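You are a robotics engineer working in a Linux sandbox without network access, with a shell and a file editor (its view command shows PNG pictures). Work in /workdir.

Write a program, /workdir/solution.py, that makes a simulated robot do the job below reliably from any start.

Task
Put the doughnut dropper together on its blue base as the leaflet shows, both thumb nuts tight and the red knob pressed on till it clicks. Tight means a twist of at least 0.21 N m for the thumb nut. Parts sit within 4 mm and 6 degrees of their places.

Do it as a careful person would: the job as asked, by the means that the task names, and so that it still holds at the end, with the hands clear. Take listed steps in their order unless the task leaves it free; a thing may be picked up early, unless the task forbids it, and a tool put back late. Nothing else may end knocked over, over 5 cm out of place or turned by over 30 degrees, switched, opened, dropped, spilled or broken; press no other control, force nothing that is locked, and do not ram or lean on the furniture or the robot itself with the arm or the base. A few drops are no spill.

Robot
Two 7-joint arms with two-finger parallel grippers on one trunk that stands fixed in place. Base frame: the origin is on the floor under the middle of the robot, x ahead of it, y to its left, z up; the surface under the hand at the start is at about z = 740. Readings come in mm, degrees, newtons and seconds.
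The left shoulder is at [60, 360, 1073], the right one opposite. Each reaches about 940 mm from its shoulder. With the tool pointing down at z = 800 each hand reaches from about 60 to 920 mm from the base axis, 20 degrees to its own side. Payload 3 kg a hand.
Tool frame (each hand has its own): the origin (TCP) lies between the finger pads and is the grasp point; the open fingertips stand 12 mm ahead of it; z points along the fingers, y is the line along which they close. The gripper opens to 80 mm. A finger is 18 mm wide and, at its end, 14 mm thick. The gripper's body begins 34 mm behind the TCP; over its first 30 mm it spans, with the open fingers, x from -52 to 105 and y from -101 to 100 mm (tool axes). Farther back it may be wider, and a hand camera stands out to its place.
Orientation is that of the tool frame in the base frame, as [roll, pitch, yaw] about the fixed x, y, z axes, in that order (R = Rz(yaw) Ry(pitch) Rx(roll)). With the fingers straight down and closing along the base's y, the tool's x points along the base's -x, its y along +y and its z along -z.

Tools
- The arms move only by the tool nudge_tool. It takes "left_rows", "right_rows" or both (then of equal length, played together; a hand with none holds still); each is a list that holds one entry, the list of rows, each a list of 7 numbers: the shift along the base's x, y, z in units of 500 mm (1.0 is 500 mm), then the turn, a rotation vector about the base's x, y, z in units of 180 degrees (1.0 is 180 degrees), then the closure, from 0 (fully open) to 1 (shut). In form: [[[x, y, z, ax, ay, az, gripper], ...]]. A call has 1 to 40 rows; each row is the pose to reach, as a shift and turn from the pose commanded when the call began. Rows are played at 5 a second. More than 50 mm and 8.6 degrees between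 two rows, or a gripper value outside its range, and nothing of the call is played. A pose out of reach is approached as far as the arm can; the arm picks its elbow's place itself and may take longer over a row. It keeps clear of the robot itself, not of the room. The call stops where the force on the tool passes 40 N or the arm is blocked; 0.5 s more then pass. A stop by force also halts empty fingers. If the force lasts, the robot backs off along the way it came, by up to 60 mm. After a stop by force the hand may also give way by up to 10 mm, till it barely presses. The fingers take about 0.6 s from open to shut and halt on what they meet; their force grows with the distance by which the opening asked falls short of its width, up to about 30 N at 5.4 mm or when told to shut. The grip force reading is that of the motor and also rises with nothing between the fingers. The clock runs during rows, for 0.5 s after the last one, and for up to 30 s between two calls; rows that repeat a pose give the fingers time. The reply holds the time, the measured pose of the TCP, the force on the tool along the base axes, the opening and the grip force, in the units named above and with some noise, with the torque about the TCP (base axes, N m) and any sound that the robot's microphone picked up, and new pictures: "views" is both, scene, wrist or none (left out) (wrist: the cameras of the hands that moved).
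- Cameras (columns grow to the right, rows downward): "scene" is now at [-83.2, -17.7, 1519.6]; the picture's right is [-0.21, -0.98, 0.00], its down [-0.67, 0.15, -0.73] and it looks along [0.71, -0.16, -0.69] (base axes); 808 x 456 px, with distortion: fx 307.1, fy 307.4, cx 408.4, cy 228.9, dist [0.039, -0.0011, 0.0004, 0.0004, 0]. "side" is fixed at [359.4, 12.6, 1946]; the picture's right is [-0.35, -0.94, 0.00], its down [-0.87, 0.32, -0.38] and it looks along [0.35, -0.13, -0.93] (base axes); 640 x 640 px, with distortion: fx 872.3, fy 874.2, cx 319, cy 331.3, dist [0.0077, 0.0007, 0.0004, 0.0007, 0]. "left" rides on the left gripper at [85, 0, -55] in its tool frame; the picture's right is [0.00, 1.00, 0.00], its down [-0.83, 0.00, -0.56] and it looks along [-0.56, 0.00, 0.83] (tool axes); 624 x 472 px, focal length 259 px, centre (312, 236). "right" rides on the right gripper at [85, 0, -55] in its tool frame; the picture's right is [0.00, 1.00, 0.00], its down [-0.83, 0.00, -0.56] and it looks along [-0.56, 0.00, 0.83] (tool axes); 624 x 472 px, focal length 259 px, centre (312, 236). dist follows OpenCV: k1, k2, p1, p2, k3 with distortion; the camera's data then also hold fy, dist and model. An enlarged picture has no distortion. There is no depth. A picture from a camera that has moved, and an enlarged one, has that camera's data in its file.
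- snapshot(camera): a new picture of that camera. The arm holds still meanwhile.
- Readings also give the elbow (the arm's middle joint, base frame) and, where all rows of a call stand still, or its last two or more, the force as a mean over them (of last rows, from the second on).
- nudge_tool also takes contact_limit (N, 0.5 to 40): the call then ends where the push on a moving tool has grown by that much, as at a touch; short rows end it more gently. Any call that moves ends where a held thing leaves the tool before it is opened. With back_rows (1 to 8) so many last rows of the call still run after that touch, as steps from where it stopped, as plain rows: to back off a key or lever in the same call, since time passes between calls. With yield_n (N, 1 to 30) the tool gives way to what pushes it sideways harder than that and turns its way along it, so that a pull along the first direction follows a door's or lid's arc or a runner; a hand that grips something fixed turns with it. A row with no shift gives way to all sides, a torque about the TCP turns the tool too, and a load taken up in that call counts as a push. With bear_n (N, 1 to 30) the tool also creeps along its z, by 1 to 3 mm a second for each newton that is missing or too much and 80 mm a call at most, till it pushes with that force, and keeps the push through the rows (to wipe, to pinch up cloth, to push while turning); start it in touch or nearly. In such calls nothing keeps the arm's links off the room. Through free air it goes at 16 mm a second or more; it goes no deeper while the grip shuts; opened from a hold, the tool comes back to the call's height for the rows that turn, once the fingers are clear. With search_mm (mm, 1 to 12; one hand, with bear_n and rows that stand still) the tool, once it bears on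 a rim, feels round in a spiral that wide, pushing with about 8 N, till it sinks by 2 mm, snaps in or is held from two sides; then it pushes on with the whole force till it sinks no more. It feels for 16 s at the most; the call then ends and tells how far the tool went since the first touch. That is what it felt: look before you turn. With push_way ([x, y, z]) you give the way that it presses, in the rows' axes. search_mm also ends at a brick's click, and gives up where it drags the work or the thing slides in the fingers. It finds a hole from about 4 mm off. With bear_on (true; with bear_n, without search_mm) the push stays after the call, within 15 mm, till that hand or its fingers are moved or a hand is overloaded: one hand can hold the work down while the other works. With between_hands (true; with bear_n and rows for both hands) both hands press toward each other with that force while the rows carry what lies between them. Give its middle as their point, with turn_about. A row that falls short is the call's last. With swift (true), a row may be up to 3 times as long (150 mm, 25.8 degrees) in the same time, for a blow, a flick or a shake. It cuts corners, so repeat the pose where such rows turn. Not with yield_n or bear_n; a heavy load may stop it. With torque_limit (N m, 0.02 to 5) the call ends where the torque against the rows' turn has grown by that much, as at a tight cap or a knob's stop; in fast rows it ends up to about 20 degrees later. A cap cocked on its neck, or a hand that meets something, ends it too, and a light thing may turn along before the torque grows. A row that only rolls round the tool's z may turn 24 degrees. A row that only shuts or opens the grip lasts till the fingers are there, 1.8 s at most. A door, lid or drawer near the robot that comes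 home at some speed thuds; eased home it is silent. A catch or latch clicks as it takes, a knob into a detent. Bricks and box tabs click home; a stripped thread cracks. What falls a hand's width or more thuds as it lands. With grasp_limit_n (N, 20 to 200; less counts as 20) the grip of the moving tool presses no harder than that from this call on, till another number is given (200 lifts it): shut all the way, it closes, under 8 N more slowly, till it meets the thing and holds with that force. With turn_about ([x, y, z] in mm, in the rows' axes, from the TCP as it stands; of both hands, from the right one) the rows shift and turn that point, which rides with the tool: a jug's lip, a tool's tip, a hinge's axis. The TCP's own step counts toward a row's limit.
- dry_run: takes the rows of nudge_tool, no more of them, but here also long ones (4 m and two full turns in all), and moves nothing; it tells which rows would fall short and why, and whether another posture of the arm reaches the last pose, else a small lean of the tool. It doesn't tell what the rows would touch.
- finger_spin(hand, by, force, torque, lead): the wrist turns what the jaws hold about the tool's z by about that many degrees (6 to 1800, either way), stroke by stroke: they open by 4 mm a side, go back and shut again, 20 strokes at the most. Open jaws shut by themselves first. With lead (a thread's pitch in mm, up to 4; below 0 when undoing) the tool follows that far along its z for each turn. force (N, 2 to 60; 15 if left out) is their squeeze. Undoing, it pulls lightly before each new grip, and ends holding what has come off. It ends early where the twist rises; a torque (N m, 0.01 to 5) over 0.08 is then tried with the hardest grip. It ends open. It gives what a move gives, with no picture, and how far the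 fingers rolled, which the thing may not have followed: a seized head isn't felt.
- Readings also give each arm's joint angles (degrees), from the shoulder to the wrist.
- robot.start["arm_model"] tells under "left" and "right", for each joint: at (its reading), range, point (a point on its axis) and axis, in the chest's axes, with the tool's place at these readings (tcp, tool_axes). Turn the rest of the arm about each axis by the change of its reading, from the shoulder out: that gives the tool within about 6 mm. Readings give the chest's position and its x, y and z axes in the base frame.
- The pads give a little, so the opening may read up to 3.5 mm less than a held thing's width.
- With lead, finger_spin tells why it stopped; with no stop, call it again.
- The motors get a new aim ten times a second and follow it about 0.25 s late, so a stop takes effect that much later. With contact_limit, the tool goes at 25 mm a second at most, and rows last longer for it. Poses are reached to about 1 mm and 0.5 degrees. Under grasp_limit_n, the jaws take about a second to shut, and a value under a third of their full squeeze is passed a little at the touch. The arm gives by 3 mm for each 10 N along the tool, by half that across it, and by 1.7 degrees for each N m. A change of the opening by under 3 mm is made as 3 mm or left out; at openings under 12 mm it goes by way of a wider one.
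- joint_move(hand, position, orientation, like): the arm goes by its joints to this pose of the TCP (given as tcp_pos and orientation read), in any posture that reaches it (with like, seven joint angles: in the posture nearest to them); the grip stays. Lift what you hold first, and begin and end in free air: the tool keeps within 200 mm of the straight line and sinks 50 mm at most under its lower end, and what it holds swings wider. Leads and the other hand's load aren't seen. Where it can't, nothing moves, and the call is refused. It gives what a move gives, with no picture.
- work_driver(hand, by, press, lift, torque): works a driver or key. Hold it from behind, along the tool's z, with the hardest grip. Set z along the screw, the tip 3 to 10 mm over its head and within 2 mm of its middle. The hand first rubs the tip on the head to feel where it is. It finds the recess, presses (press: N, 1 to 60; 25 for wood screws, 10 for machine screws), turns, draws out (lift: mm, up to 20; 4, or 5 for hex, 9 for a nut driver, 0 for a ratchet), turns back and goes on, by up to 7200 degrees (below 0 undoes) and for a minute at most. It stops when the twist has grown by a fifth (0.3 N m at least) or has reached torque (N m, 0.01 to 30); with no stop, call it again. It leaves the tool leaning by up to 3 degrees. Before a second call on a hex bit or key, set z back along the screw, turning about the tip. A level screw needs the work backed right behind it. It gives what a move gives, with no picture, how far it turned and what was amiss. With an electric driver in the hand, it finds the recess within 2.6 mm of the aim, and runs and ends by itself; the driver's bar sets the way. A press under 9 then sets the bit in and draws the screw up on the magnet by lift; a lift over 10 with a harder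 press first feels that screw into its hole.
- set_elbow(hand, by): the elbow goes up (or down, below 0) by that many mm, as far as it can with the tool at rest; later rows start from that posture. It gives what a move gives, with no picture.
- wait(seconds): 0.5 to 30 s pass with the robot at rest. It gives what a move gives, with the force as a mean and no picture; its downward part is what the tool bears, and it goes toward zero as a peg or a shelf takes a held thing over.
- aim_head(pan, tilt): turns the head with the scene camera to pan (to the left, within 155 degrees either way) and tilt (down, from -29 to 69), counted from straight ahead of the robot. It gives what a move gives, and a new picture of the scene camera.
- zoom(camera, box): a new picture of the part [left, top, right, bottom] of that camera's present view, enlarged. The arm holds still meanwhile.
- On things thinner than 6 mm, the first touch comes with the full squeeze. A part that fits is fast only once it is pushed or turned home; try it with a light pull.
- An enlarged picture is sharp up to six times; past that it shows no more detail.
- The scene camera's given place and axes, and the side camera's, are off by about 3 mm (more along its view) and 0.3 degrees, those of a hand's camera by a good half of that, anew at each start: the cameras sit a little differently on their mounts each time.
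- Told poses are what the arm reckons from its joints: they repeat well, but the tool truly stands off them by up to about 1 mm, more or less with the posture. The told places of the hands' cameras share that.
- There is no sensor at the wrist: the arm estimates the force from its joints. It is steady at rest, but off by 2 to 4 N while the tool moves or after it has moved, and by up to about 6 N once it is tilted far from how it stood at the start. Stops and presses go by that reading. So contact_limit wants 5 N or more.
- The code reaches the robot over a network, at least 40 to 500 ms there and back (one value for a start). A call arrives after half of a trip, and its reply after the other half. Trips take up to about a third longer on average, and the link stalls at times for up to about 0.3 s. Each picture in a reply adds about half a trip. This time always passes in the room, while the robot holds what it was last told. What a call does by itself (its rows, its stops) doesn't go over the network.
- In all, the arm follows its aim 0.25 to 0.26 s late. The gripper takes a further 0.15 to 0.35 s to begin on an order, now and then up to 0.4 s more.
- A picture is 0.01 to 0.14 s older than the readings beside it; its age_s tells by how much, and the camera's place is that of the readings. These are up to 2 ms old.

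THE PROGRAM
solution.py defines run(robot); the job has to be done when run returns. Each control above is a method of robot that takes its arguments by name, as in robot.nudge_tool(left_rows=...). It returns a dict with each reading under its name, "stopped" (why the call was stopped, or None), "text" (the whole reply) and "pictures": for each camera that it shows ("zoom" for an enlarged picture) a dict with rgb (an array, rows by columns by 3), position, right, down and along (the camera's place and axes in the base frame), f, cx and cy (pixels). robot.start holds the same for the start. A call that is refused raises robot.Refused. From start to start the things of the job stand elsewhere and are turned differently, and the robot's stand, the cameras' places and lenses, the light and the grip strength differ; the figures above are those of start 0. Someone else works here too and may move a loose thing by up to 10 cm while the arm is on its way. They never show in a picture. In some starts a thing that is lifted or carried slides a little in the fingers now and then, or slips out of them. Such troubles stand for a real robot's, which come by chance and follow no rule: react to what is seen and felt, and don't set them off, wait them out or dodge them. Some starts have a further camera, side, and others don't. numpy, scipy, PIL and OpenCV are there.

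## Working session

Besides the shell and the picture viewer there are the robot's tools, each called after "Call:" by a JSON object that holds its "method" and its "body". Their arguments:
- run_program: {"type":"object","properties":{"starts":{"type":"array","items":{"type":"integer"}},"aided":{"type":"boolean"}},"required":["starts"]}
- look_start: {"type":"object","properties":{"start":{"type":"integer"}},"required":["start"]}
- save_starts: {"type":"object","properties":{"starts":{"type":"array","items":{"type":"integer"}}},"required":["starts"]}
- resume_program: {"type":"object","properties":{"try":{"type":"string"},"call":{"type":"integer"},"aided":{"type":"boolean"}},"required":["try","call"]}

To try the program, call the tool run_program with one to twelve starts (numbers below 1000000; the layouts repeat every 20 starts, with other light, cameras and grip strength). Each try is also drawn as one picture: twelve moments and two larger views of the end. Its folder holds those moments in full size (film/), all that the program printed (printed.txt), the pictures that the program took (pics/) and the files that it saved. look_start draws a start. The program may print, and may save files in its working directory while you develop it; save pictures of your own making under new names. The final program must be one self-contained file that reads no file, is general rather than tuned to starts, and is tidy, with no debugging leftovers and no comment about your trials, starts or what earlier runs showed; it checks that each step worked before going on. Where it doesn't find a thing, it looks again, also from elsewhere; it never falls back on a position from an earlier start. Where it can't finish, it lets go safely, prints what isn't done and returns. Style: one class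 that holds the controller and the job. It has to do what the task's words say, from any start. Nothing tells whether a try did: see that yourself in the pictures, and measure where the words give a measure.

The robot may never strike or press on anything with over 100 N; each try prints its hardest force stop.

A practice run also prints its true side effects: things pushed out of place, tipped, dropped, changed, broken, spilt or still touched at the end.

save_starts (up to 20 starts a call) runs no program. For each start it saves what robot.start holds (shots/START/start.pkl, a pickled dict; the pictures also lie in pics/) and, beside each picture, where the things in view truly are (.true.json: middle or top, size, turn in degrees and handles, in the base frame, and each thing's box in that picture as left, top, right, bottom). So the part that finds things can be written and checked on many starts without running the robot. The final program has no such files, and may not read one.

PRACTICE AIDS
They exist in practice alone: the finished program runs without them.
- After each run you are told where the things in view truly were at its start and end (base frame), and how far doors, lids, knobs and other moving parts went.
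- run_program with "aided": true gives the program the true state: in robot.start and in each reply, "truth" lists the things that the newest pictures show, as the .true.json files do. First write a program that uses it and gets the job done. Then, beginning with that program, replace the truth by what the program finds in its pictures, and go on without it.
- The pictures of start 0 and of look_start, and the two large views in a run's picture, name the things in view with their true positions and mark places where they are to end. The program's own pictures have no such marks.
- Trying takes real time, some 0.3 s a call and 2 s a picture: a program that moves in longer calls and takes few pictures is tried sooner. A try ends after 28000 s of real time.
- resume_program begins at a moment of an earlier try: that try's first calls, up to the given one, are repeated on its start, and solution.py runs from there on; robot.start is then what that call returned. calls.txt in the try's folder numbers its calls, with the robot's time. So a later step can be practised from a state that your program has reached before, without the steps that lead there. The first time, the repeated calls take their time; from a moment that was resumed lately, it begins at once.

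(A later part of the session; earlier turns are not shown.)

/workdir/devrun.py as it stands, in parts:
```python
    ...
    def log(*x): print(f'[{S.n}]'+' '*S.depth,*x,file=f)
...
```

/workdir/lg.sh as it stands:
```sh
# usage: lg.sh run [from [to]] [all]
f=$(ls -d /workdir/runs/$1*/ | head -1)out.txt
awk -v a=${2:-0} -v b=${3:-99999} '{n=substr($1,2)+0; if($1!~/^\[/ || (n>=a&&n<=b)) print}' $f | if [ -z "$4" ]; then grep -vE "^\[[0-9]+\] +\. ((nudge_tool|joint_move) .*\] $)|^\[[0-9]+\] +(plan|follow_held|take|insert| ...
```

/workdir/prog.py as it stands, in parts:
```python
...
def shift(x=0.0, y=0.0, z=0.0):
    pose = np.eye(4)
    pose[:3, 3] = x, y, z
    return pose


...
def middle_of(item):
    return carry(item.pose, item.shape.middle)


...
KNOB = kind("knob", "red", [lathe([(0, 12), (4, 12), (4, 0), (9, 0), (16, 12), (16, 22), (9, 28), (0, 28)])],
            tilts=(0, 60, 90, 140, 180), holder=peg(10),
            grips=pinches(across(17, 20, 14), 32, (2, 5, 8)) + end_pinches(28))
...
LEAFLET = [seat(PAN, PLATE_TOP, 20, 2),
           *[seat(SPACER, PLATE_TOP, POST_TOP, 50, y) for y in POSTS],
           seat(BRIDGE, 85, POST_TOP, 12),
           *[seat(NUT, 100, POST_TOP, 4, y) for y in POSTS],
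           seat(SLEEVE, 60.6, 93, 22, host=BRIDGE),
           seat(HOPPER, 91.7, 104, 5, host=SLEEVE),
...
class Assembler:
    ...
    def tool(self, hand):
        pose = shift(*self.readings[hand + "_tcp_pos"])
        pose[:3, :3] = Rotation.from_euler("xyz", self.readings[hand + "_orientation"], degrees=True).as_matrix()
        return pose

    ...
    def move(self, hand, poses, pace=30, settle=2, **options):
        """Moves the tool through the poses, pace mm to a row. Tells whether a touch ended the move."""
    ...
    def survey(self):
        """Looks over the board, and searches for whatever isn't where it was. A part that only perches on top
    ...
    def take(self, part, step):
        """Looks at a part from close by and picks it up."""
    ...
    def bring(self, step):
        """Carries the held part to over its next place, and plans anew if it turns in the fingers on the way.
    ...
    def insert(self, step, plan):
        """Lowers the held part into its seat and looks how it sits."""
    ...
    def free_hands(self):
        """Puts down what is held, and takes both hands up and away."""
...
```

Call:
{"method": "run_program", "body": {"starts": [400,401,402,403,404,405,406,407,408,409,410,411]}}

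```text
start 400: the program ran to its end; ended at 1171 s after 399 calls; force stops 0; side effects: none; picture: runs/041_start400/film.png
truly, at the start (base frame, mm): dropper base middle [746.0, -129.0, 807.0], turned -89.0 degrees; drip pan middle [693.0, 160.0, 764.0], turned -89.0 degrees; bridge plate middle [691.0, -385.0, 770.0], turned -89.0 degrees; forming sleeve middle [783.0, -299.0, 774.0], turned -89.0 degrees; batter hopper middle [818.0, 126.0, 795.0], turned -89.0 degrees; dropper plunger middle [810.0, -454.0, 839.0], turned 1.0 degrees; spacer tube middle [734.0, 25.0, 787.0], turned -89.0 degrees; spacer tube middle [794.0, 26.0, 787.0], turned -89.0 degrees; plunger knob middle [784.0, -379.0, 766.0], turned -179.0 degrees; thumb nut middle [669.0, 70.0, 760.0], turned -179.0 degrees; thumb nut middle [670.0, 10.0, 760.0], turned -179.0 degrees
truly, at the end (base frame, mm): dropper base middle [746.0, -129.0, 807.0], turned -89.0 degrees; drip pan middle [747.0, -129.0, 779.0], turned -149.0 degrees; bridge plate middle [746.0, -130.0, 841.0], turned -90.0 degrees; forming sleeve middle [746.0, -129.0, 834.0], turned -127.0 degrees; batter hopper middle [746.0, -130.0, 887.0], turned -59.0 degrees; dropper plunger middle [746.0, -130.0, 898.0], turned 90.0 degrees; spacer tube middle [746.0, -209.0, 802.0], turned -103.0 degrees; spacer tube middle [745.0, -49.0, 802.0], turned -150.0 degrees; plunger knob middle [746.0, -130.0, 989.0], turned -164.0 degrees; thumb nut middle [745.0, -49.0, 853.0], turned 159.0 degrees; thumb nut middle [747.0, -209.0, 853.0], turned -170.0 degrees
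Trouble in the task to fit the forming sleeve: it slipped out of the fingers.
The dropper is put together.

start 401: the program ran to its end; ended at 1154 s after 390 calls; force stops 0; side effects: none; picture: runs/041_start401/film.png
truly, at the start (base frame, mm): dropper base middle [762.0, -128.0, 807.0], turned -89.0 degrees; drip pan middle [709.0, 162.0, 764.0], turned -89.0 degrees; bridge plate middle [706.0, -383.0, 770.0], turned -89.0 degrees; forming sleeve middle [798.0, -297.0, 774.0], turned -89.0 degrees; batter hopper middle [834.0, 128.0, 795.0], turned -89.0 degrees; dropper plunger middle [825.0, -452.0, 839.0], turned 1.0 degrees; spacer tube middle [750.0, 27.0, 787.0], turned -89.0 degrees; spacer tube middle [810.0, 28.0, 787.0], turned -89.0 degrees; plunger knob middle [799.0, -377.0, 766.0], turned -179.0 degrees; thumb nut middle [685.0, 72.0, 760.0], turned -179.0 degrees; thumb nut middle [685.0, 12.0, 760.0], turned -179.0 degrees
truly, at the end (base frame, mm): dropper base middle [762.0, -128.0, 807.0], turned -90.0 degrees; drip pan middle [761.0, -127.0, 779.0], turned -116.0 degrees; bridge plate middle [762.0, -127.0, 841.0], turned -89.0 degrees; forming sleeve middle [762.0, -127.0, 834.0], turned -44.0 degrees; batter hopper middle [762.0, -127.0, 887.0], turned -60.0 degrees; dropper plunger middle [762.0, -128.0, 898.0], turned 90.0 degrees; spacer tube middle [762.0, -208.0, 802.0], turned -120.0 degrees; spacer tube middle [761.0, -48.0, 802.0], turned -150.0 degrees; plunger knob middle [762.0, -128.0, 989.0], turned -164.0 degrees; thumb nut middle [761.0, -48.0, 853.0], turned 159.0 degrees; thumb nut middle [762.0, -208.0, 853.0], turned -163.0 degrees
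The dropper is put together.

start 402: the program ran to its end; ended at 967 s after 357 calls; force stops 0; side effects: none; picture: runs/041_start402/film.png
truly, at the start (base frame, mm): dropper base middle [745.0, -222.0, 807.0], turned -92.0 degrees; drip pan middle [708.0, 70.0, 764.0], turned -92.0 degrees; bridge plate middle [677.0, -474.0, 770.0], turned -92.0 degrees; forming sleeve middle [773.0, -393.0, 774.0], turned -92.0 degrees; batter hopper middle [831.0, 30.0, 795.0], turned -92.0 degrees; dropper plunger middle [792.0, -549.0, 839.0], turned -2.0 degrees; spacer tube middle [742.0, -66.0, 787.0], turned -92.0 degrees; spacer tube middle [802.0, -69.0, 787.0], turned -92.0 degrees; plunger knob middle [770.0, -473.0, 766.0], turned 178.0 degrees; thumb nut middle [679.0, -19.0, 760.0], turned 178.0 degrees; thumb nut middle [676.0, -79.0, 760.0], turned 178.0 degrees
truly, at the end (base frame, mm): dropper base middle [745.0, -222.0, 807.0], turned -92.0 degrees; drip pan middle [745.0, -221.0, 779.0], turned -94.0 degrees; bridge plate middle [744.0, -222.0, 841.0], turned -93.0 degrees; forming sleeve middle [745.0, -222.0, 834.0], turned -29.0 degrees; batter hopper middle [745.0, -223.0, 887.0], turned -156.0 degrees; dropper plunger middle [746.0, -222.0, 898.0], turned 87.0 degrees; spacer tube middle [741.0, -302.0, 802.0], turned -132.0 degrees; spacer tube middle [748.0, -142.0, 802.0], turned -94.0 degrees; plunger knob middle [746.0, -222.0, 989.0], turned -155.0 degrees; thumb nut middle [748.0, -142.0, 853.0], turned 136.0 degrees; thumb nut middle [741.0, -302.0, 853.0], turned 175.0 degrees
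truly, parts that move: pedal bin lid turns from 0 (shut) to 94 (open) degrees: -0 at the start, -0 to -0 on the way, -0 at the end
The dropper is put together.

start 403: the program ran to its end; ended at 1354 s after 427 calls; force stops 0; side effects: none; picture: runs/041_start403/film.png
truly, at the start (base frame, mm): dropper base middle [772.0, -133.0, 807.0], turned -89.0 degrees; drip pan middle [717.0, 157.0, 764.0], turned -89.0 degrees; bridge plate middle [719.0, -389.0, 770.0], turned -89.0 degrees; forming sleeve middle [810.0, -302.0, 774.0], turned -89.0 degrees; batter hopper middle [843.0, 124.0, 795.0], turned -89.0 degrees; dropper plunger middle [838.0, -456.0, 839.0], turned 1.0 degrees; spacer tube middle [760.0, 22.0, 787.0], turned -89.0 degrees; spacer tube middle [820.0, 23.0, 787.0], turned -89.0 degrees; plunger knob middle [812.0, -382.0, 766.0], turned -179.0 degrees; thumb nut middle [694.0, 66.0, 760.0], turned -179.0 degrees; thumb nut middle [695.0, 6.0, 760.0], turned -179.0 degrees
truly, at the end (base frame, mm): dropper base middle [771.0, -133.0, 807.0], turned -88.0 degrees; drip pan middle [771.0, -133.0, 779.0], turned -118.0 degrees; bridge plate middle [771.0, -133.0, 841.0], turned -88.0 degrees; forming sleeve middle [772.0, -133.0, 834.0], turned -43.0 degrees; batter hopper middle [772.0, -133.0, 887.0], turned -57.0 degrees; dropper plunger middle [772.0, -132.0, 898.0], turned 92.0 degrees; spacer tube middle [774.0, -213.0, 802.0], turned -119.0 degrees; spacer tube middle [769.0, -53.0, 802.0], turned -57.0 degrees; plunger knob middle [772.0, -132.0, 989.0], turned -163.0 degrees; thumb nut middle [769.0, -53.0, 853.0], turned -154.0 degrees; thumb nut middle [773.0, -213.0, 853.0], turned -160.0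 degrees
Trouble in the task to fit the thumb nut: it slipped out of the fingers.
The dropper is put together.

start 404: the program ran to its end; ended at 1237 s after 397 calls; force stops 0; side effects: none; picture: runs/041_start404/film.png
truly, at the start (base frame, mm): dropper base middle [762.0, -126.0, 807.0], turned -88.0 degrees; drip pan middle [704.0, 163.0, 764.0], turned -88.0 degrees; bridge plate middle [711.0, -382.0, 770.0], turned -88.0 degrees; forming sleeve middle [801.0, -295.0, 774.0], turned -88.0 degrees; batter hopper middle [830.0, 131.0, 795.0], turned -88.0 degrees; dropper plunger middle [831.0, -449.0, 839.0], turned 2.0 degrees; spacer tube middle [747.0, 29.0, 787.0], turned -88.0 degrees; spacer tube middle [807.0, 31.0, 787.0], turned -88.0 degrees; plunger knob middle [803.0, -375.0, 766.0], turned -178.0 degrees; thumb nut middle [681.0, 72.0, 760.0], turned -178.0 degrees; thumb nut middle [683.0, 12.0, 760.0], turned -178.0 degrees
truly, at the end (base frame, mm): dropper base middle [761.0, -126.0, 807.0], turned -88.0 degrees; drip pan middle [761.0, -126.0, 779.0], turned -117.0 degrees; bridge plate middle [762.0, -126.0, 841.0], turned -88.0 degrees; forming sleeve middle [762.0, -126.0, 834.0], turned -42.0 degrees; batter hopper middle [762.0, -127.0, 887.0], turned -57.0 degrees; dropper plunger middle [761.0, -126.0, 898.0], turned 92.0 degrees; spacer tube middle [764.0, -206.0, 802.0], turned -118.0 degrees; spacer tube middle [759.0, -46.0, 802.0], turned -154.0 degrees; plunger knob middle [761.0, -126.0, 989.0], turned -162.0 degrees; thumb nut middle [759.0, -46.0, 853.0], turned 100.0 degrees; thumb nut middle [764.0, -206.0, 853.0], turned -172.0 degrees
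The dropper is put together.

start 405: the program ran to its end; ended at 1070 s after 371 calls; force stops 0; side effects: none; picture: runs/041_start405/film.png
truly, at the start (base frame, mm): dropper base middle [776.0, -119.0, 807.0], turned -90.0 degrees; drip pan middle [728.0, 171.0, 764.0], turned -90.0 degrees; bridge plate middle [717.0, -374.0, 770.0], turned -90.0 degrees; forming sleeve middle [811.0, -289.0, 774.0], turned -90.0 degrees; batter hopper middle [852.0, 135.0, 795.0], turned -90.0 degrees; dropper plunger middle [835.0, -445.0, 839.0], turned 0.0 degrees; spacer tube middle [767.0, 36.0, 787.0], turned -90.0 degrees; spacer tube middle [827.0, 35.0, 787.0], turned -90.0 degrees; plunger knob middle [810.0, -369.0, 766.0], turned 180.0 degrees; thumb nut middle [702.0, 81.0, 760.0], turned 180.0 degrees; thumb nut middle [702.0, 21.0, 760.0], turned 180.0 degrees
truly, at the end (base frame, mm): dropper base middle [776.0, -119.0, 807.0], turned -90.0 degrees; drip pan middle [775.0, -120.0, 779.0], turned -132.0 degrees; bridge plate middle [775.0, -119.0, 841.0], turned -90.0 degrees; forming sleeve middle [775.0, -120.0, 834.0], turned -45.0 degrees; batter hopper middle [775.0, -120.0, 887.0], turned -76.0 degrees; dropper plunger middle [776.0, -120.0, 898.0], turned 90.0 degrees; spacer tube middle [775.0, -200.0, 802.0], turned -120.0 degrees; spacer tube middle [776.0, -39.0, 802.0], turned -151.0 degrees; plunger knob middle [776.0, -120.0, 989.0], turned -150.0 degrees; thumb nut middle [776.0, -39.0, 853.0], turned 154.0 degrees; thumb nut middle [775.0, -199.0, 853.0], turned 96.0 degrees
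The dropper is put together.

start 406: the program ran to its end; ended at 1078 s after 381 calls; force stops 0; side effects: none; picture: runs/041_start406/film.png
truly, at the start (base frame, mm): dropper base middle [757.0, -121.0, 807.0], turned -90.0 degrees; drip pan middle [704.0, 169.0, 764.0], turned -90.0 degrees; bridge plate middle [701.0, -376.0, 770.0], turned -90.0 degrees; forming sleeve middle [793.0, -291.0, 774.0], turned -90.0 degrees; batter hopper middle [830.0, 135.0, 795.0], turned -90.0 degrees; dropper plunger middle [819.0, -445.0, 839.0], turned 0.0 degrees; spacer tube middle [745.0, 34.0, 787.0], turned -90.0 degrees; spacer tube middle [805.0, 34.0, 787.0], turned -90.0 degrees; plunger knob middle [794.0, -371.0, 766.0], turned -180.0 degrees; thumb nut middle [680.0, 78.0, 760.0], turned -180.0 degrees; thumb nut middle [681.0, 18.0, 760.0], turned -180.0 degrees
truly, at the end (base frame, mm): dropper base middle [756.0, -121.0, 807.0], turned -90.0 degrees; drip pan middle [756.0, -121.0, 779.0], turned -117.0 degrees; bridge plate middle [756.0, -121.0, 841.0], turned -90.0 degrees; forming sleeve middle [756.0, -121.0, 834.0], turned -44.0 degrees; batter hopper middle [757.0, -121.0, 887.0], turned -59.0 degrees; dropper plunger middle [756.0, -122.0, 898.0], turned 90.0 degrees; spacer tube middle [757.0, -201.0, 802.0], turned -104.0 degrees; spacer tube middle [755.0, -41.0, 802.0], turned -150.0 degrees; plunger knob middle [756.0, -122.0, 989.0], turned -164.0 degrees; thumb nut middle [756.0, -41.0, 853.0], turned 157.0 degrees; thumb nut middle [756.0, -201.0, 853.0], turned 99.0 degrees
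The dropper is put together.

start 407: the program ran to its end; ended at 1211 s after 417 calls; force stops 0; side effects: none; picture: runs/041_start407/film.png
truly, at the start (base frame, mm): dropper base middle [775.0, -129.0, 807.0], turned -90.0 degrees; drip pan middle [723.0, 161.0, 764.0], turned -90.0 degrees; bridge plate middle [718.0, -384.0, 770.0], turned -90.0 degrees; forming sleeve middle [811.0, -298.0, 774.0], turned -90.0 degrees; batter hopper middle [848.0, 127.0, 795.0], turned -90.0 degrees; dropper plunger middle [837.0, -453.0, 839.0], turned 0.0 degrees; spacer tube middle [764.0, 26.0, 787.0], turned -90.0 degrees; spacer tube middle [824.0, 27.0, 787.0], turned -90.0 degrees; plunger knob middle [811.0, -378.0, 766.0], turned -180.0 degrees; thumb nut middle [698.0, 71.0, 760.0], turned -180.0 degrees; thumb nut middle [699.0, 11.0, 760.0], turned -180.0 degrees; doughnut dropper board middle [835.0, -128.0, 762.0], turned -90.0 degrees
truly, at the end (base frame, mm): dropper base middle [774.0, -129.0, 807.0], turned -90.0 degrees; drip pan middle [774.0, -129.0, 779.0], turned -135.0 degrees; bridge plate middle [773.0, -129.0, 841.0], turned -90.0 degrees; forming sleeve middle [774.0, -128.0, 834.0], turned -31.0 degrees; batter hopper middle [775.0, -129.0, 887.0], turned -75.0 degrees; dropper plunger middle [775.0, -128.0, 898.0], turned 90.0 degrees; spacer tube middle [775.0, -209.0, 802.0], turned -121.0 degrees; spacer tube middle [774.0, -49.0, 802.0], turned -150.0 degrees; plunger knob middle [775.0, -128.0, 989.0], turned -165.0 degrees; thumb nut middle [774.0, -49.0, 853.0], turned 157.0 degrees; thumb nut middle [775.0, -209.0, 853.0], turned -172.0 degrees
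Trouble in the task to fit the forming sleeve: the fingers didn't close on it as they should.
The dropper is put together.

start 408: the program ran to its end; ended at 1199 s after 394 calls; force stops 0; side effects: none; picture: runs/041_start408/film.png
truly, at the start (base frame, mm): dropper base middle [745.0, -125.0, 807.0], turned -92.0 degrees; drip pan middle [706.0, 167.0, 764.0], turned -92.0 degrees; bridge plate middle [678.0, -377.0, 770.0], turned -92.0 degrees; forming sleeve middle [774.0, -296.0, 774.0], turned -92.0 degrees; batter hopper middle [830.0, 127.0, 795.0], turned -92.0 degrees; dropper plunger middle [793.0, -452.0, 839.0], turned -2.0 degrees; spacer tube middle [741.0, 30.0, 787.0], turned -92.0 degrees; spacer tube middle [801.0, 28.0, 787.0], turned -92.0 degrees; plunger knob middle [771.0, -376.0, 766.0], turned 178.0 degrees; thumb nut middle [678.0, 78.0, 760.0], turned 178.0 degrees; thumb nut middle [676.0, 18.0, 760.0], turned 178.0 degrees; doughnut dropper board middle [805.0, -127.0, 762.0], turned -92.0 degrees
truly, at the end (base frame, mm): dropper base middle [744.0, -126.0, 807.0], turned -92.0 degrees; drip pan middle [745.0, -125.0, 779.0], turned -155.0 degrees; bridge plate middle [745.0, -126.0, 841.0], turned -92.0 degrees; forming sleeve middle [746.0, -126.0, 834.0], turned -125.0 degrees; batter hopper middle [746.0, -127.0, 887.0], turned -66.0 degrees; dropper plunger middle [745.0, -126.0, 898.0], turned 87.0 degrees; spacer tube middle [741.0, -206.0, 802.0], turned -110.0 degrees; spacer tube middle [748.0, -46.0, 802.0], turned -155.0 degrees; plunger knob middle [745.0, -126.0, 989.0], turned -154.0 degrees; thumb nut middle [747.0, -46.0, 853.0], turned 154.0 degrees; thumb nut middle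 [741.0, -206.0, 853.0], turned 94.0 degrees
truly, parts that move: pedal bin lid turns from 0 (shut) to 94 (open) degrees: -0 at the start, -0 to -0 on the way, -0 at the end
The dropper is put together.

start 409: the program ran to its end; ended at 1234 s after 421 calls; force stops 0; side effects: none; picture: runs/041_start409/film.png
truly, at the start (base frame, mm): dropper base middle [734.0, -122.0, 807.0], turned -93.0 degrees; drip pan middle [702.0, 170.0, 764.0], turned -93.0 degrees; bridge plate middle [661.0, -373.0, 770.0], turned -93.0 degrees; forming sleeve middle [759.0, -294.0, 774.0], turned -93.0 degrees; batter hopper middle [824.0, 128.0, 795.0], turned -93.0 degrees; dropper plunger middle [775.0, -450.0, 839.0], turned -3.0 degrees; spacer tube middle [734.0, 33.0, 787.0], turned -93.0 degrees; spacer tube middle [794.0, 29.0, 787.0], turned -93.0 degrees; plunger knob middle [754.0, -374.0, 766.0], turned 177.0 degrees; thumb nut middle [671.0, 82.0, 760.0], turned 177.0 degrees; thumb nut middle [668.0, 22.0, 760.0], turned 177.0 degrees
truly, at the end (base frame, mm): dropper base middle [733.0, -123.0, 807.0], turned -93.0 degrees; drip pan middle [734.0, -122.0, 779.0], turned -130.0 degrees; bridge plate middle [733.0, -123.0, 841.0], turned -93.0 degrees; forming sleeve middle [733.0, -123.0, 834.0], turned -112.0 degrees; batter hopper middle [733.0, -123.0, 887.0], turned -67.0 degrees; dropper plunger middle [734.0, -123.0, 898.0], turned 87.0 degrees; spacer tube middle [729.0, -202.0, 802.0], turned -112.0 degrees; spacer tube middle [738.0, -43.0, 802.0], turned -159.0 degrees; plunger knob middle [734.0, -123.0, 989.0], turned -150.0 degrees; thumb nut middle [738.0, -43.0, 853.0], turned 151.0 degrees; thumb nut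 middle [729.0, -202.0, 853.0], turned 131.0 degrees
truly, parts that move: pedal bin lid turns from 0 (shut) to 94 (open) degrees: -0 at the start, -0 to -0 on the way, -0 at the end
Trouble in the task to fit the thumb nut: it slipped out of the fingers.
The dropper is put together.

start 410: the program ran to its end; ended at 1313 s after 440 calls; force stops 0; side effects: none; picture: runs/041_start410/film.png
truly, at the start (base frame, mm): dropper base middle [761.0, -125.0, 807.0], turned -89.0 degrees; drip pan middle [707.0, 164.0, 764.0], turned -89.0 degrees; bridge plate middle [706.0, -381.0, 770.0], turned -89.0 degrees; forming sleeve middle [798.0, -295.0, 774.0], turned -89.0 degrees; batter hopper middle [832.0, 131.0, 795.0], turned -89.0 degrees; dropper plunger middle [825.0, -449.0, 839.0], turned 1.0 degrees; spacer tube middle [749.0, 30.0, 787.0], turned -89.0 degrees; spacer tube middle [809.0, 31.0, 787.0], turned -89.0 degrees; plunger knob middle [799.0, -374.0, 766.0], turned -179.0 degrees; thumb nut middle [683.0, 74.0, 760.0], turned -179.0 degrees; thumb nut middle [684.0, 14.0, 760.0], turned -179.0 degrees; doughnut dropper board middle [821.0, -124.0, 762.0], turned -89.0 degrees
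truly, at the end (base frame, mm): dropper base middle [760.0, -125.0, 807.0], turned -89.0 degrees; drip pan middle [760.0, -125.0, 779.0], turned -118.0 degrees; bridge plate middle [761.0, -125.0, 841.0], turned -89.0 degrees; forming sleeve middle [762.0, -125.0, 834.0], turned -44.0 degrees; batter hopper middle [762.0, -125.0, 887.0], turned -58.0 degrees; dropper plunger middle [761.0, -125.0, 898.0], turned 91.0 degrees; spacer tube middle [761.0, -205.0, 802.0], turned -119.0 degrees; spacer tube middle [759.0, -45.0, 802.0], turned -158.0 degrees; plunger knob middle [761.0, -125.0, 989.0], turned -163.0 degrees; thumb nut middle [759.0, -45.0, 853.0], turned 154.0 degrees; thumb nut middle [761.0, -205.0, 853.0], turned 98.0 degrees
Trouble in the task to fit the spacer tube: it slipped out of the fingers.
Trouble in the task to fit the plunger: it slipped out of the fingers.
The dropper is put together.

start 411: the program ran to its end; ended at 1171 s after 400 calls; force stops 0; side effects: none; picture: runs/041_start411/film.png
truly, at the start (base frame, mm): dropper base middle [748.0, -119.0, 807.0], turned -92.0 degrees; drip pan middle [708.0, 173.0, 764.0], turned -92.0 degrees; bridge plate middle [682.0, -372.0, 770.0], turned -92.0 degrees; forming sleeve middle [778.0, -290.0, 774.0], turned -92.0 degrees; batter hopper middle [832.0, 133.0, 795.0], turned -92.0 degrees; dropper plunger middle [798.0, -446.0, 839.0], turned -2.0 degrees; spacer tube middle [744.0, 36.0, 787.0], turned -92.0 degrees; spacer tube middle [804.0, 34.0, 787.0], turned -92.0 degrees; plunger knob middle [775.0, -370.0, 766.0], turned 178.0 degrees; thumb nut middle [680.0, 83.0, 760.0], turned 178.0 degrees; thumb nut middle [678.0, 24.0, 760.0], turned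 178.0 degrees
truly, at the end (base frame, mm): dropper base middle [748.0, -119.0, 807.0], turned -92.0 degrees; drip pan middle [748.0, -119.0, 779.0], turned -154.0 degrees; bridge plate middle [748.0, -119.0, 841.0], turned -92.0 degrees; forming sleeve middle [748.0, -119.0, 834.0], turned -124.0 degrees; batter hopper middle [749.0, -119.0, 887.0], turned -79.0 degrees; dropper plunger middle [749.0, -119.0, 898.0], turned 88.0 degrees; spacer tube middle [745.0, -198.0, 802.0], turned -110.0 degrees; spacer tube middle [751.0, -39.0, 802.0], turned -154.0 degrees; plunger knob middle [749.0, -119.0, 989.0], turned -154.0 degrees; thumb nut middle [751.0, -39.0, 853.0], turned 151.0 degrees; thumb nut middle [745.0, -199.0, 853.0], turned 94.0 degrees
truly, parts that move: pedal bin lid turns from 0 (shut) to 94 (open) degrees: -0 at the start, -0 to -0 on the way, -0 at the end
The dropper is put together.
```

```bash
cd /workdir; cp solution.py tmp/solution_v41_ok.py; rm -rf tmp/src_v41; cp -r src tmp/src_v41; cat inject_solution.py; head -c 900 runs/041_start400/calls.txt; echo; grep -h "left the tool" runs/041_start400/calls.txt | cut -c1-400; grep -hE -A12 "left the tool" runs/0[12]*/out.txt | grep -E "left the tool|TRUTH moved" | grep -v INJ | cut -c1-100 | head -70
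```

```text
import sys; sys.path.insert(0,'/workdir')
import numpy as np, devrun
TOTAL=[480,400,330,440,400,270,380,520,600,620]
def run(robot):
    n=devrun.start_number(); rng=np.random.default_rng(n)
    steps=sorted(rng.choice(10,4,replace=False))
    drops=[dict(step=int(k),at=int(rng.uniform(25,TOTAL[k]+30))) for k in steps]
    for d in drops:
        if rng.uniform()<0.2 and d['at']<TOTAL[d['step']]-120: d.update(tilt=int(rng.choice([-30,-20,20,30])),up=30)
    devrun.run(robot,drops=drops,omit=['tighten'],upto=[2,3,4,5,6,8,10,11,12,13][steps[-1]])
1 1.0 s nudge_tool
2 1.1 s zoom
3 1.3 s zoom
4 1.6 s zoom
5 1.8 s zoom
6 3.0 s nudge_tool
7 3.1 s zoom
8 3.4 s zoom
9 3.6 s zoom
10 3.8 s zoom
11 6.7 s nudge_tool
12 10.0 s joint_move
13 12.5 s nudge_tool
14 15.6 s joint_move
15 15.8 s zoom
16 19.7 s zoom
17 36.9 s joint_move
18 40.2 s nudge_tool
19 40.4 s zoom
20 43.4 s nudge_tool
21 45.2 s nudge_tool
22 45.3 s zoom
23 52.3 s nudge_tool
24 54.9 s nudge_tool
25 58.0 s joint_move
26 61.1 s joint_move
27 65.6 s nudge_tool
28 65.7 s zoom
29 68.8 s nudge_tool
30 70.0 s nudge_tool
31 71.8 s nudge_tool
32 73.2 s nudge_tool
33 74.6 s nudge_tool
34 75.0 s zoom
35 78.8 s nudge_tool
36 81.2 s nudge_tool
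37 81.3 s zoom
38 82.0 s zoom
39 82.4 s zoom
40 84.5 s nudge_tool
41 85.7 s nudge_tool
42 86.9 s nudge_tool
43 88.3 s nudge_tool
44 89.5 s nudge_tool
45 92.3 s nudge_tool
46 94.9 s nudge_tool
47 96.6 s nudge_tool
48 97.6 s joint_move
49 100.5 s nud
UNEXPECTED t 425.0 right pos [ 783.6 -378.9  994.9] err [0. 0. 0.] rerr [0. 0. 0.] F [-0.6, -2.4, 0.
     ['heard: thud', 'stopped in row 12 (right hand): the held thing left the tool; the commanded po
[161]      . nudge_tool l 4  t 346.0 [795.5  98.1 878.3] o 0.0 F [-1.1, 0.6, 1.6] q [  7  49  14  80
[85]      . nudge_tool r 14  t 164.1 [ 728.7 -336.7  880.1] o 59.8 F [-1.2, 2.2, 0.0] q [  9  34  -8
[114]      . nudge_tool r 4  t 252.8 [690.8  15.6 810. ] o 0.0 F [1.0, -1.1, 0.5] q [35 52 -6 79  6 
[257]      . nudge_tool r 20  t 874.9 [ 793.1 -340.2  917.7] o 0.0 F [-0.5, -1.6, 0.2] q [ 8 42 -9 7
[31]      . nudge_tool l 21  t 79.2 [ 728.  -106.4  827.7] o 0.0 F [0.5, 2.0, -0.5] q [ 49  61 -21  
[129]       . nudge_tool r 7 {'contact_limit': 7} t 290.8 [ 745.6 -129.4  856.9] o 59.5 F [-2.5, -0.
[80]       . nudge_tool l 16  t 193.1 [791.5  -4.4 932.9] o 0.0 F [-0.1, -0.4, -2.6] q [25 51  2 65 
[707]       . nudge_tool l 4  t 3539.1 [810.8  96.1 878. ] o 0.0 F [-1.1, -3.5, -0.6] q [ 19  54   0
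[130]       . nudge_tool r 14  t 295.3 [719.9 -81.6 885.6] o 0.0 F [-2.2, 0.5, 0.6] q [24 42 -2 85  
[195]       . nudge_tool r 4  t 617.1 [694.8  65.6 812.1] o 0.0 F [0.5, 1.0, -1.8] q [ 33  59   0  6
[53]       . nudge_tool r 15  t 118.8 [763.5  23.8 869.2] o 0.0 F [0.8, 1.4, -0.1] q [ 26  57   3  6
[410]       . nudge_tool r 17  t 1564.2 [ 644.3 -131.   947.3] o 0.0 F [-0.3, -0.5, 1.4] q [ 28  22 
[411]      TRUTH moved dropper plunger [527.0, -144.0, 754.0] yaw 95.0 tilt 93
[99]       . nudge_tool r 14  t 306.7 [742.7 -27.2 892.3] o 0.0 F [-0.9, -0.3, 0.3] q [ 25  45   0  
[342]       . nudge_tool l 13  t 1091.9 [614.4 168.5 783.3] o 0.0 F [-0.5, -0.1, -0.2] q [-14  38  3
[54]       . nudge_tool r 4  t 127.7 [766.4  35.9 861.9] o 0.0 F [-1.2, -1.9, -2.4] q [ 26  60   4  
[363]       . nudge_tool r 14  t 976.9 [ 776.9 -119.  1081.1] o 0.0 F [0.8, -1.2, -0.4] q [ 18  33  
[145]       . nudge_tool r 10  t 325.8 [ 683.5 -200.4  901.2] o 0.0 F [-0.7, 1.6, 0.0] q [ 22  28  -
[349]       . nudge_tool r 16  t 1083.3 [ 713.5 -250.8  913. ] o 0.0 F [-1.0, -0.1, 0.5] q [ 15  30 
[54]       . nudge_tool r 4  t 125.2 [760.5  36.8 863. ] o 0.0 F [0.4, 1.0, -0.5] q [ 27  58   3  61
[235]       . nudge_tool r 16  t 818.9 [ 758.6 -375.3  917.6] o 0.0 F [-1.4, 0.7, -0.8] q [ 12  37 -
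[365]       . nudge_tool l 4  t 1079.8 [531.2 199.5 803.9] o 0.0 F [-0.9, 0.1, -3.9] q [ 31  27  -4 
[137]       . nudge_tool r 2  t 314.9 [ 671.4 -319.5  818.3] o 41.0 F [-0.4, -0.6, 0.6] q [ 10  33  
[163]       . nudge_tool r 13  t 389.2 [ 658.6 -253.2  846.2] o 36.7 F [-0.2, 0.9, -1.5] q [ 15  29 
[195]       . nudge_tool r 4  t 519.8 [ 704.  -378.   820.9] o 0.0 F [-1.7, -0.4, 0.1] q [  4  36  -
[255]       . nudge_tool r 12  t 701.8 [684.9 -35.3 845. ] o 0.0 F [0.8, 0.2, 1.7] q [ 26  43   1  8
[386]       . nudge_tool l 10  t 1116.0 [ 677.3 -122.3  909.8] o 0.2 F [0.0, 0.1, -0.7] q [ 29  45  
[241]       . nudge_tool r 4  t 619.7 [681.8 -46.9 810.8] o 0.0 F [-0.7, -0.3, -1.6] q [31 45 -5 91 
```

```bash
cd /workdir; grep -H "mount knob" runs/03[48]*/out.txt runs/029*/out.txt runs/040*/out.txt | awk -F'[: ]+' '{print $1,$2,$6,$7}' | sed 's#runs/##; s#/out.txt##' | sort -t'[' -k2 -n | awk '!s[$1]++'; bash lg.sh 040_start126 612 640 all | cut -c1-150 | head -50
```

```text
038_start119 [357] 1502s) 
029_start110 [369] 1435s) 
029_start114 [372] 1434s) 
029_start111 [400] 1508s) 
038_start118 [414] 1785s) 
029_start108 [432] 1895s) 
038_start123 [468] 2134s) 
038_start124 [482] 2202s) 
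038_start122 [529] 2433s) 
040_start126 [614] 343s) 
[612] . nudge_tool r 3 t 1593.5 [756.7 -121.1 993.8] o 32.2 F [0.3, -1.8, -2.4] q [23 39 -5 73 3 69 -12] 
[613] . nudge_tool r 5 t 1595.3 [756.9 -120.6 1038.7] o 79.6 F [-0.4, -1.4, -0.3] q [22 38 -5 68 4 75 -12] 
[614] fit plunger [614] sup 0.79 [757.3 -121.1 898. ] tilt 0.1 d [1. -0.4 -0.4] err [0.3 -0.1 -0. ] ttilt 0
[614] mount knob (real 343s)
[614] take knob (real 345s)
[614] plan knob (real 345s)
[614] -> right final cost 0.02 w 32 lift 0 yaw/lean (15, 0) (30, 0) [791.8 -371.6 770.9] [757.4 -120.9 993.4]
[615] . nudge_tool r 11 t 1605.8 [649.7 -270. 1139.9] o 79.6 F [-0.8, -2.1, -0.7] q [20 6 -12 100 1 73 8] 
[616] . joint_move r t 1606.7 [649.8 -269.9 1139.8] o 79.6 F [-0.9, -2.0, -0.6] q [20 6 -12 100 1 73 8] 
[617] . nudge_tool r 18 t 1611.1 [792.1 -371.5 836.2] o 79.6 F [-0.5, -1.9, 0.0] q [7 50 -10 79 10 52 -21] 
[618] fit knob [618] sup 0.73 [793.8 -369.9 765.9] tilt 0.0 d [2. 1.7 -0. ] err [-0.2 0.1 -0.1] ttilt 0
[618] plan knob (real 358s)
[618] -> right final cost 0.02 w 32 lift 0 yaw/lean (15, 0) (30, 0) [793.8 -369.9 770.9] [757.4 -120.9 993.4]
[619] . nudge_tool r 3 t 1617.3 [794.2 -370. 808.4] o 45.5 F [0.1, -1.2, 0.1] q [7 53 -10 78 10 50 -21] 
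[620] . nudge_tool r 3 {'contact_limit': 7} t 1618.4 [793.7 -369.7 795.4] o 45.5 F [-1.4, -2.1, -0.1] q [7 54 -10 78 11 49 -21] 
[621] . nudge_tool r 5 {'contact_limit': 7} t 1620.0 [793.4 -369.7 772.1] o 45.5 F [-1.9, -1.5, 0.3] q [6 57 -9 77 11 48 -21] 
[622] . nudge_tool r 2 t 1622.3 [793.5 -369.7 771.8] o 30.8 F [-1.2, -1.6, -0.7] q [6 57 -9 77 11 48 -21] 
[623] . nudge_tool r 4 t 1623.7 [793.6 -370.2 816.4] o 30.8 F [0.6, -3.2, -1.5] q [6 52 -10 78 10 51 -21] 
[623] follow_held (real 371s)
[624] fit knob [624] sup 0.8 [793.4 -370.2 811.5] tilt 1.1 d [-0.5 -0.1 1. ] err [-0.6 0.8 0.5] ttilt 0
[624] bring knob (real 372s)
[624] plan knob (real 372s)
[624] -> right final cost 0.02 w lift 0 yaw/lean (15, 1) (30, 1) [794.2 -370.1 815.4] [757.7 -120.9 993.3]
[625] . nudge_tool r 16 t 1628.5 [656.6 -120.9 932.6] o 30.8 F [-0.4, -1.3, 0.0] q [27 26 -5 104 3 52 -11] 
[626] . nudge_tool r 10 t 1631.3 [757.4 -121.5 1040.2] o 30.8 F [-2.1, -0.9, -1.2] q [22 38 -5 67 4 76 -13] 
[626] follow_held (real 381s)
[627] fit knob [627] sup 0.75 [757. -121.7 1035.4] tilt 0.5 d [-0.1 -0.1 0.1] err [-1. 0.3 1.4] ttilt 1
[627] insert knob (real 382s)
[628] fit base [628] sup 0.73 [755.6 -119. 808.9] tilt 0.0 d [-0. -0.2 -0. ] err [-0.4 2. 1.9] ttilt 0
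[629] fit plunger [629] sup 0.8 [757.2 -121.2 898.1] tilt 0.1 d [-0.1 0.1 0. ] err [0.2 -0.2 0.1] ttilt 0
[630] fit base [630] sup 0.89 [755.6 -119.1 808.9] tilt 0.0 d [-0. -0.1 -0. ] err [-0.4 1.9 1.9] ttilt 0
[630] follow_held (real 387s)
[631] fit knob [631] sup 0.75 [756.9 -121.7 1035.5] tilt 0.7 d [-0.1 -0. 0.1] err [-1.1 0.3 1.5] ttilt 1
[632] . nudge_tool r 5 t 1635.7 [757.8 -120.5 1008.4] o 30.8 F [-1.5, -1.5, 0.0] q [22 39 -5 71 4 71 -13] 
[633] . nudge_tool r 3 t 1636.9 [757.8 -120.5 1008.5] o 30.8 F [-1.6, -1.5, 0.1] q [22 39 -5 71 4 71 -13] 
[634] . nudge_tool r 3 t 1638.1 [757.7 -121.4 1008.2] o 30.8 F [0.3, -1.1, -0.2] q [22 38 -5 72 4 70 -13] 
[635] . nudge_tool r 4 {'contact_limit': 7} t 1639.6 [757.9 -120.8 995.6] o 30.8 F [-1.2, -1.7, 1.4] q [22 39 -5 72 4 69 -13] stopped in row 4 (right 
[636] . nudge_tool r 2 t 1641.0 [757.8 -120.8 995.6] o 44.9 F [-1.1, -1.6, 0.8] q [22 39 -5 72 4 69 -13] 
[637] . nudge_tool r 3 t 1642.2 [757.8 -120.5 1020.7] o 44.9 F [-1.3, -1.8, -1.2] q [22 38 -5 70 4 72 -13] 
[638] . nudge_tool r 13 t 1645.5 [649.5 -269.8 1139.3] o 44.9 F [0.3, -1.2, 0.6] q [20 6 -12 100 1 73 8] 
[639] . joint_move r t 1646.3 [649.5 -269.8 1139.6] o 44.9 F [0.4, -1.2, 0.7] q [20 6 -12 100 1 73 8] 
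[640] . nudge_tool r 11 t 1649.3 [759. -121. 1066.] o 79.8 F [-2.4, -1.4, -0.1] q [21 38 -4 64 3 78 -13] 
```

```bash
cd /workdir; bash lg.sh 038_start119 357 400 all | cut -c1-130 | grep -E "nudge|INJ" | head -14; ls runs/038_start119/dbg/*.st | tail -4; cat src/d_arm.py | sed -n 1,106p
```

```text
[358] . nudge_tool r 18 t 840.6 [804.5 -370.9 835.1] o 79.8 F [0.4, -0.9, 0.9] q [7 52 -11 75 11 54 -21] 
[360] . nudge_tool r 3 t 845.4 [805.3 -367.9 809.2] o 45.8 F [-0.2, 0.0, 1.0] q [7 55 -11 74 11 52 -21] 
[361] . nudge_tool r 3 {'contact_limit': 7} t 846.5 [805.1 -368.1 795.7] o 45.8 F [-0.9, 0.4, 2.1] q [7 56 -10 73 11 51 -21] 
[362] . nudge_tool r 6 {'contact_limit': 7} t 848.3 [805.3 -368.2 770.7] o 45.8 F [-0.2, -1.5, 1.5] q [6 59 -10 72 11 50 -21] 
[363] . nudge_tool r 2 t 849.7 [805.3 -368.2 770.6] o 30.8 F [-0.4, -1.7, 1.9] q [6 59 -10 72 11 50 -21] 
[363] INJECT drop {'step': 9, 'at': 35}
[364] . nudge_tool r 8 t 851.8 [805.3 -368.2 815.3] o 46.9 F [1.0, 0.2, 0.6] q [7 54 -10 74 11 53 -21] 
[365] . nudge_tool r 6 t 854.1 [805.5 -368.1 840.8] o 0.0 F [0.0, -1.5, 0.8] q [7 52 -10 74 10 55 -21] 
[366] . nudge_tool r 5 {'contact_limit': 25} t 856.4 [805.6 -367.8 870.3] o 0.0 F [0.7, 0.2, -0.6] q [7 49 -11 74 10 58 -20] 
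[367] . nudge_tool r 17 t 860.5 [649.5 -270.4 1139.7] o 0.0 F [2.4, -0.5, 0.5] q [19 6 -11 100 1 73 8] 
[371] . nudge_tool r 17 t 871.5 [795.7 -368.4 859. ] o 80.1 F [-0.1, -1.5, 1.5] q [8 48 -12 78 11 54 -6] 
[373] . nudge_tool r 10 t 874.5 [803.5 -375.5 859.8] o 80.1 F [0.6, -0.1, 0.0] q [-1 49 0 76 0 55 -71] 
[374] . nudge_tool r 5 t 876.0 [805.3 -377.2 860.1] o 80.1 F [-0.3, -0.4, -0.3] q [-4 50 3 75 -3 56 -90] 
[376] . nudge_tool r 10 t 908.7 [727.4 -323.9 1051.4] o 80.1 F [-0.6, -0.6, 0.3] q [5 22 -2 91 1 67 -42] 
runs/038_start119/dbg/state329.st
runs/038_start119/dbg/state357.st
runs/038_start119/dbg/state368.st
runs/038_start119/dbg/state375.st


# ------------------------------------------------------------------------------------------ arm

SWIVEL = -15   # the third joint's angle at work, which keeps the elbow in and off walls beside the robot


def arm_model(start, hand):
    """An arm's joints in the room's frame."""
    told = start["arm_model"][hand]
    chest = shift(*start["chest position"])
    chest[:3, :3] = np.transpose(start["chest axes"])
    tool = shift(*told["tcp"])
    tool[:3, :3] = Rotation.from_matrix(np.transpose(told["tool_axes"])).as_matrix()
    axes = np.array(told["axis"]) @ chest[:3, :3].T
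    return Record(at=np.array(told["at"]), limits=np.array(told["range"]), points=carry(chest, told["point"]),
                  axes=axes / length(axes)[:, None], tool=chest @ tool)


def forward(arm, joints):
    """The tool's poses, and the joints' points and axes, for rows of joint angles."""
    frames = np.tile(np.eye(4), (len(joints), 1, 1))
    points, axes = [], []
    for point, axis, angles in zip(arm.points, arm.axes, np.radians(joints - arm.at).T[..., None, None]):
        points.append(carry(frames, point))
        axes.append(frames[:, :3, :3] @ axis)
        hinge = np.zeros((4, 4))
        hinge[:3] = np.cross(axis, np.vstack([np.eye(3), -point])).T
        frames = frames @ (np.eye(4) + np.sin(angles) * hinge + (1 - np.cos(angles)) * (hinge @ hinge))
    return frames @ arm.tool, np.stack(points, 1), np.stack(axes, 1)


def posture(arm, goals, swivel=SWIVEL):
    """Elbow-up postures for tool poses: the joint angles, how far each falls short, how awkward it is,
    and points along the middle of the arm."""
    low, high = arm.limits[:, 0] + 14.0, arm.limits[:, 1] - 14.0
    low[2:6], high[2], high[4] = (swivel, 42, -115, 15), swivel, 115
    reach = goals[:, :3, 3] - arm.points[0]
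    bearing = np.degrees(np.arctan2(reach[:, 1], reach[:, 0]))
    joints = np.tile([0, 30, 0, 90, 0, 60, 0.0], (len(goals), 1))
    joints[:, 0] = bearing
    joints[:, 6] = bearing - np.degrees(np.arctan2(goals[:, 1, 1], goals[:, 0, 1])) + 90
    joints[:, [0, 6]] *= np.sign(arm.axes[0, 2])
    middle = (low[6] + high[6]) / 2
    step = np.zeros_like(joints)
    for _ in range(25):
        joints = joints + np.degrees(step * np.minimum(1, 0.4 / (abs(step).max(1, keepdims=True) + 1e-9)))
        joints[:, 6] = (joints[:, 6] - middle + 180) % 360 + middle - 180
        joints[:, :6] = np.clip(joints[:, :6], low[:6], high[:6])
        tools, points, axes = forward(arm, joints)
        twist = Rotation.from_matrix(goals[:, :3, :3] @ tools[:, :3, :3].transpose(0, 2, 1)).as_rotvec()
        error = np.c_[goals[:, :3, 3] - tools[:, :3, 3], 400 * twist]
        slopes = np.concatenate([np.cross(axes, tools[:, None, :3, 3] - points), 400 * axes], 2)
        urge = (slopes @ error[..., None])[..., 0]
        slopes[:, :6][(((joints <= low) & (urge <= 0)) | ((joints >= high) & (urge >= 0)))[:, :6]] = 0
        step = np.linalg.solve(slopes @ slopes.transpose(0, 2, 1) + 200 * np.eye(7), slopes @ error[..., None])[..., 0]
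    spare = np.minimum(joints - low, high - joints)[:, 3:]
    strain = (np.maximum(1 - spare / 25, 0) ** 2).sum(1) + abs(joints[:, 6] - middle / 2) / 600
    strain[spare[:, 3] < 0] = np.inf
    wrist, elbow = points[:, 4], points[:, 3]
    line = [carry(goals, (0, 0, -back)) for back in (140, 180, 220)] + list(np.linspace(wrist, elbow, 8))
    return Record(joints=joints, short=length(error), strain=strain, line=np.stack(line, 1))


def within_reach(arm, goals):
    """The poses, each drawn toward the shoulder as far as that helps to reach it."""
    short = posture(arm, goals).short
    for _ in range(4):
        if short.max() < 1:
            break
        inward, nearer = (arm.points[0] - goals[:, :3, 3]) * [1, 1, 0], goals.copy()
        nearer[:, :3, 3] += inward * ((1.2 * short + 1) / length(inward))[:, None]
        left = posture(arm, nearer).short
        helps = (short >= 1) & (left < 0.8 * short)
        goals, short = np.where(helps[:, None, None], nearer, goals), np.where(helps, left, short)
    return goals


# ------------------------------------------------------------------------------------ clearance

MAP_CORNER, MAP_SIZE = np.array([200, -800]), np.array([1000, 1600])


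def height_map(items, board, table):
    """The highest point over each square millimetre."""
    top = np.full(MAP_SIZE, table, np.float32)
    if board is not None:
        corners = carry(board.pose, box_around(board.shape.skin, 0))[:, :2] - MAP_CORNER
        cv2.fillConvexPoly(top, cv2.convexHull(corners[:, ::-1].astype(np.int32)), float(board.pose[2, 3]))
    for item in pieces(items):
        points = carry(item.pose, item.shape.skin)
        np.maximum.at(top, map_cells(points), points[:, 2].astype(np.float32))
    return {0: top}


def map_cells(points):
    cells = np.clip(points[..., :2] - MAP_CORNER, 0, MAP_SIZE - 1).astype(int)
    return cells[..., 0], cells[..., 1]


def lift_needed(terrain, points, margin):
    """How far each set of points must rise to be above everything within margin mm of it sideways."""
    if margin not in terrain:
        form = cv2.MORPH_ELLIPSE if margin < 15 else cv2.MORPH_RECT
        terrain[margin] = cv2.dilate(terrain[0], cv2.getStructuringElement(form, (2 * margin + 1,) * 2))
    return (terrain[margin][map_cells(points)] - points[..., 2]).max(-1)
```

```bash
cd /workdir; cat > solution.py <<'E'
import sys; sys.path.insert(0,'/workdir')
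import devrun, prog
from prog import *
def act(a,log):
    step=LEAFLET[9]; part=[p for p in a.loose if p.shape is KNOB][0]
    a.take(part,step); a.bring(step)
    a.move('right',[shift(-1.0,0.3)@a.tool('right')])
    a.closure['right']=0.4; a.move('right',[],settle=4); a.closure['right']=1
    try: a.move('right',[shift(z=30)@a.tool('right')],settle=4)
    except RuntimeError: pass
    a.free_hands(); a.survey()
    log('loose',[(p.shape.name,middle_of(p)) for p in a.loose])
def run(robot):
    devrun.run(robot,resume='/workdir/runs/038_start119/dbg/state357.st',action=act,omit=['tighten'])
E
```

```text
(no output)
```

Call:
{"method": "resume_program", "body": {"try": "runs/038_start119", "call": 357, "aided": true}}

```text
start 119: the program ran to its end; ended at 881 s after 24 calls; force stops 0; side effects: none; picture: runs/042_start119/film.png
truly, at the start (base frame, mm): dropper base middle [770.0, -118.0, 807.0], turned -90.0 degrees; drip pan middle [720.0, 172.0, 764.0], turned -90.0 degrees; bridge plate middle [712.0, -373.0, 770.0], turned -90.0 degrees; forming sleeve middle [805.0, -288.0, 774.0], turned -90.0 degrees; batter hopper middle [845.0, 137.0, 795.0], turned -90.0 degrees; dropper plunger middle [830.0, -443.0, 839.0], turned 0.0 degrees; spacer tube middle [760.0, 37.0, 787.0], turned -90.0 degrees; spacer tube middle [820.0, 37.0, 787.0], turned -90.0 degrees; plunger knob middle [805.0, -368.0, 766.0], turned 180.0 degrees; thumb nut middle [695.0, 82.0, 760.0], turned -180.0 degrees; thumb nut middle [695.0, 22.0, 760.0], turned -180.0 degrees
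truly, at the end (base frame, mm): dropper base middle [770.0, -118.0, 807.0], turned -90.0 degrees; drip pan middle [771.0, -118.0, 779.0], turned -133.0 degrees; bridge plate middle [771.0, -118.0, 841.0], turned -90.0 degrees; forming sleeve middle [771.0, -118.0, 834.0], turned -45.0 degrees; batter hopper middle [771.0, -118.0, 887.0], turned 71.0 degrees; dropper plunger middle [771.0, -118.0, 898.0], turned 90.0 degrees; spacer tube middle [771.0, -198.0, 802.0], turned -121.0 degrees; spacer tube middle [770.0, -38.0, 802.0], turned -151.0 degrees; plunger knob middle [771.0, -119.0, 990.0], turned -150.0 degrees; thumb nut middle [770.0, -38.0, 860.0], turned 167.0 degrees; thumb nut middle [770.0, -198.0, 860.0], turned 120.0 degrees; doughnut dropper board middle [830.0, -118.0, 762.0], turned -90.0 degrees; leaflet middle [1110.0, -128.0, 873.0], turned -90.0 degrees
```

```bash
cd /workdir; sed -i 's/shift(-1.0,0.3)/shift(-12,0.3)/' solution.py
```

```text
(no output)
```

Call:
{"method": "resume_program", "body": {"try": "runs/038_start119", "call": 357, "aided": true}}

```text
start 119: the program ran to its end; ended at 1018 s after 69 calls; force stops 0; side effects: none; picture: runs/043_start119/film.png
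truly, at the start (base frame, mm): dropper base middle [770.0, -118.0, 807.0], turned -90.0 degrees; drip pan middle [720.0, 172.0, 764.0], turned -90.0 degrees; bridge plate middle [712.0, -373.0, 770.0], turned -90.0 degrees; forming sleeve middle [805.0, -288.0, 774.0], turned -90.0 degrees; batter hopper middle [845.0, 137.0, 795.0], turned -90.0 degrees; dropper plunger middle [830.0, -443.0, 839.0], turned 0.0 degrees; spacer tube middle [760.0, 37.0, 787.0], turned -90.0 degrees; spacer tube middle [820.0, 37.0, 787.0], turned -90.0 degrees; plunger knob middle [805.0, -368.0, 766.0], turned 180.0 degrees; thumb nut middle [695.0, 82.0, 760.0], turned -180.0 degrees; thumb nut middle [695.0, 22.0, 760.0], turned -180.0 degrees
truly, at the end (base frame, mm): dropper base middle [770.0, -118.0, 807.0], turned -90.0 degrees; drip pan middle [771.0, -118.0, 779.0], turned -133.0 degrees; bridge plate middle [771.0, -118.0, 841.0], turned -90.0 degrees; forming sleeve middle [771.0, -118.0, 834.0], turned -45.0 degrees; batter hopper middle [771.0, -118.0, 887.0], turned 71.0 degrees; dropper plunger middle [771.0, -118.0, 898.0], turned 90.0 degrees; spacer tube middle [771.0, -198.0, 802.0], turned -121.0 degrees; spacer tube middle [770.0, -38.0, 802.0], turned -151.0 degrees; plunger knob middle [331.0, -83.0, 755.0], turned 97.0 degrees; thumb nut middle [770.0, -38.0, 860.0], turned 167.0 degrees; thumb nut middle [770.0, -198.0, 860.0], turned 120.0 degrees; doughnut dropper board middle [830.0, -118.0, 762.0], turned -90.0 degrees; leaflet middle [1110.0, -128.0, 873.0], turned -90.0 degrees
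The knob is nowhere to be seen.
```

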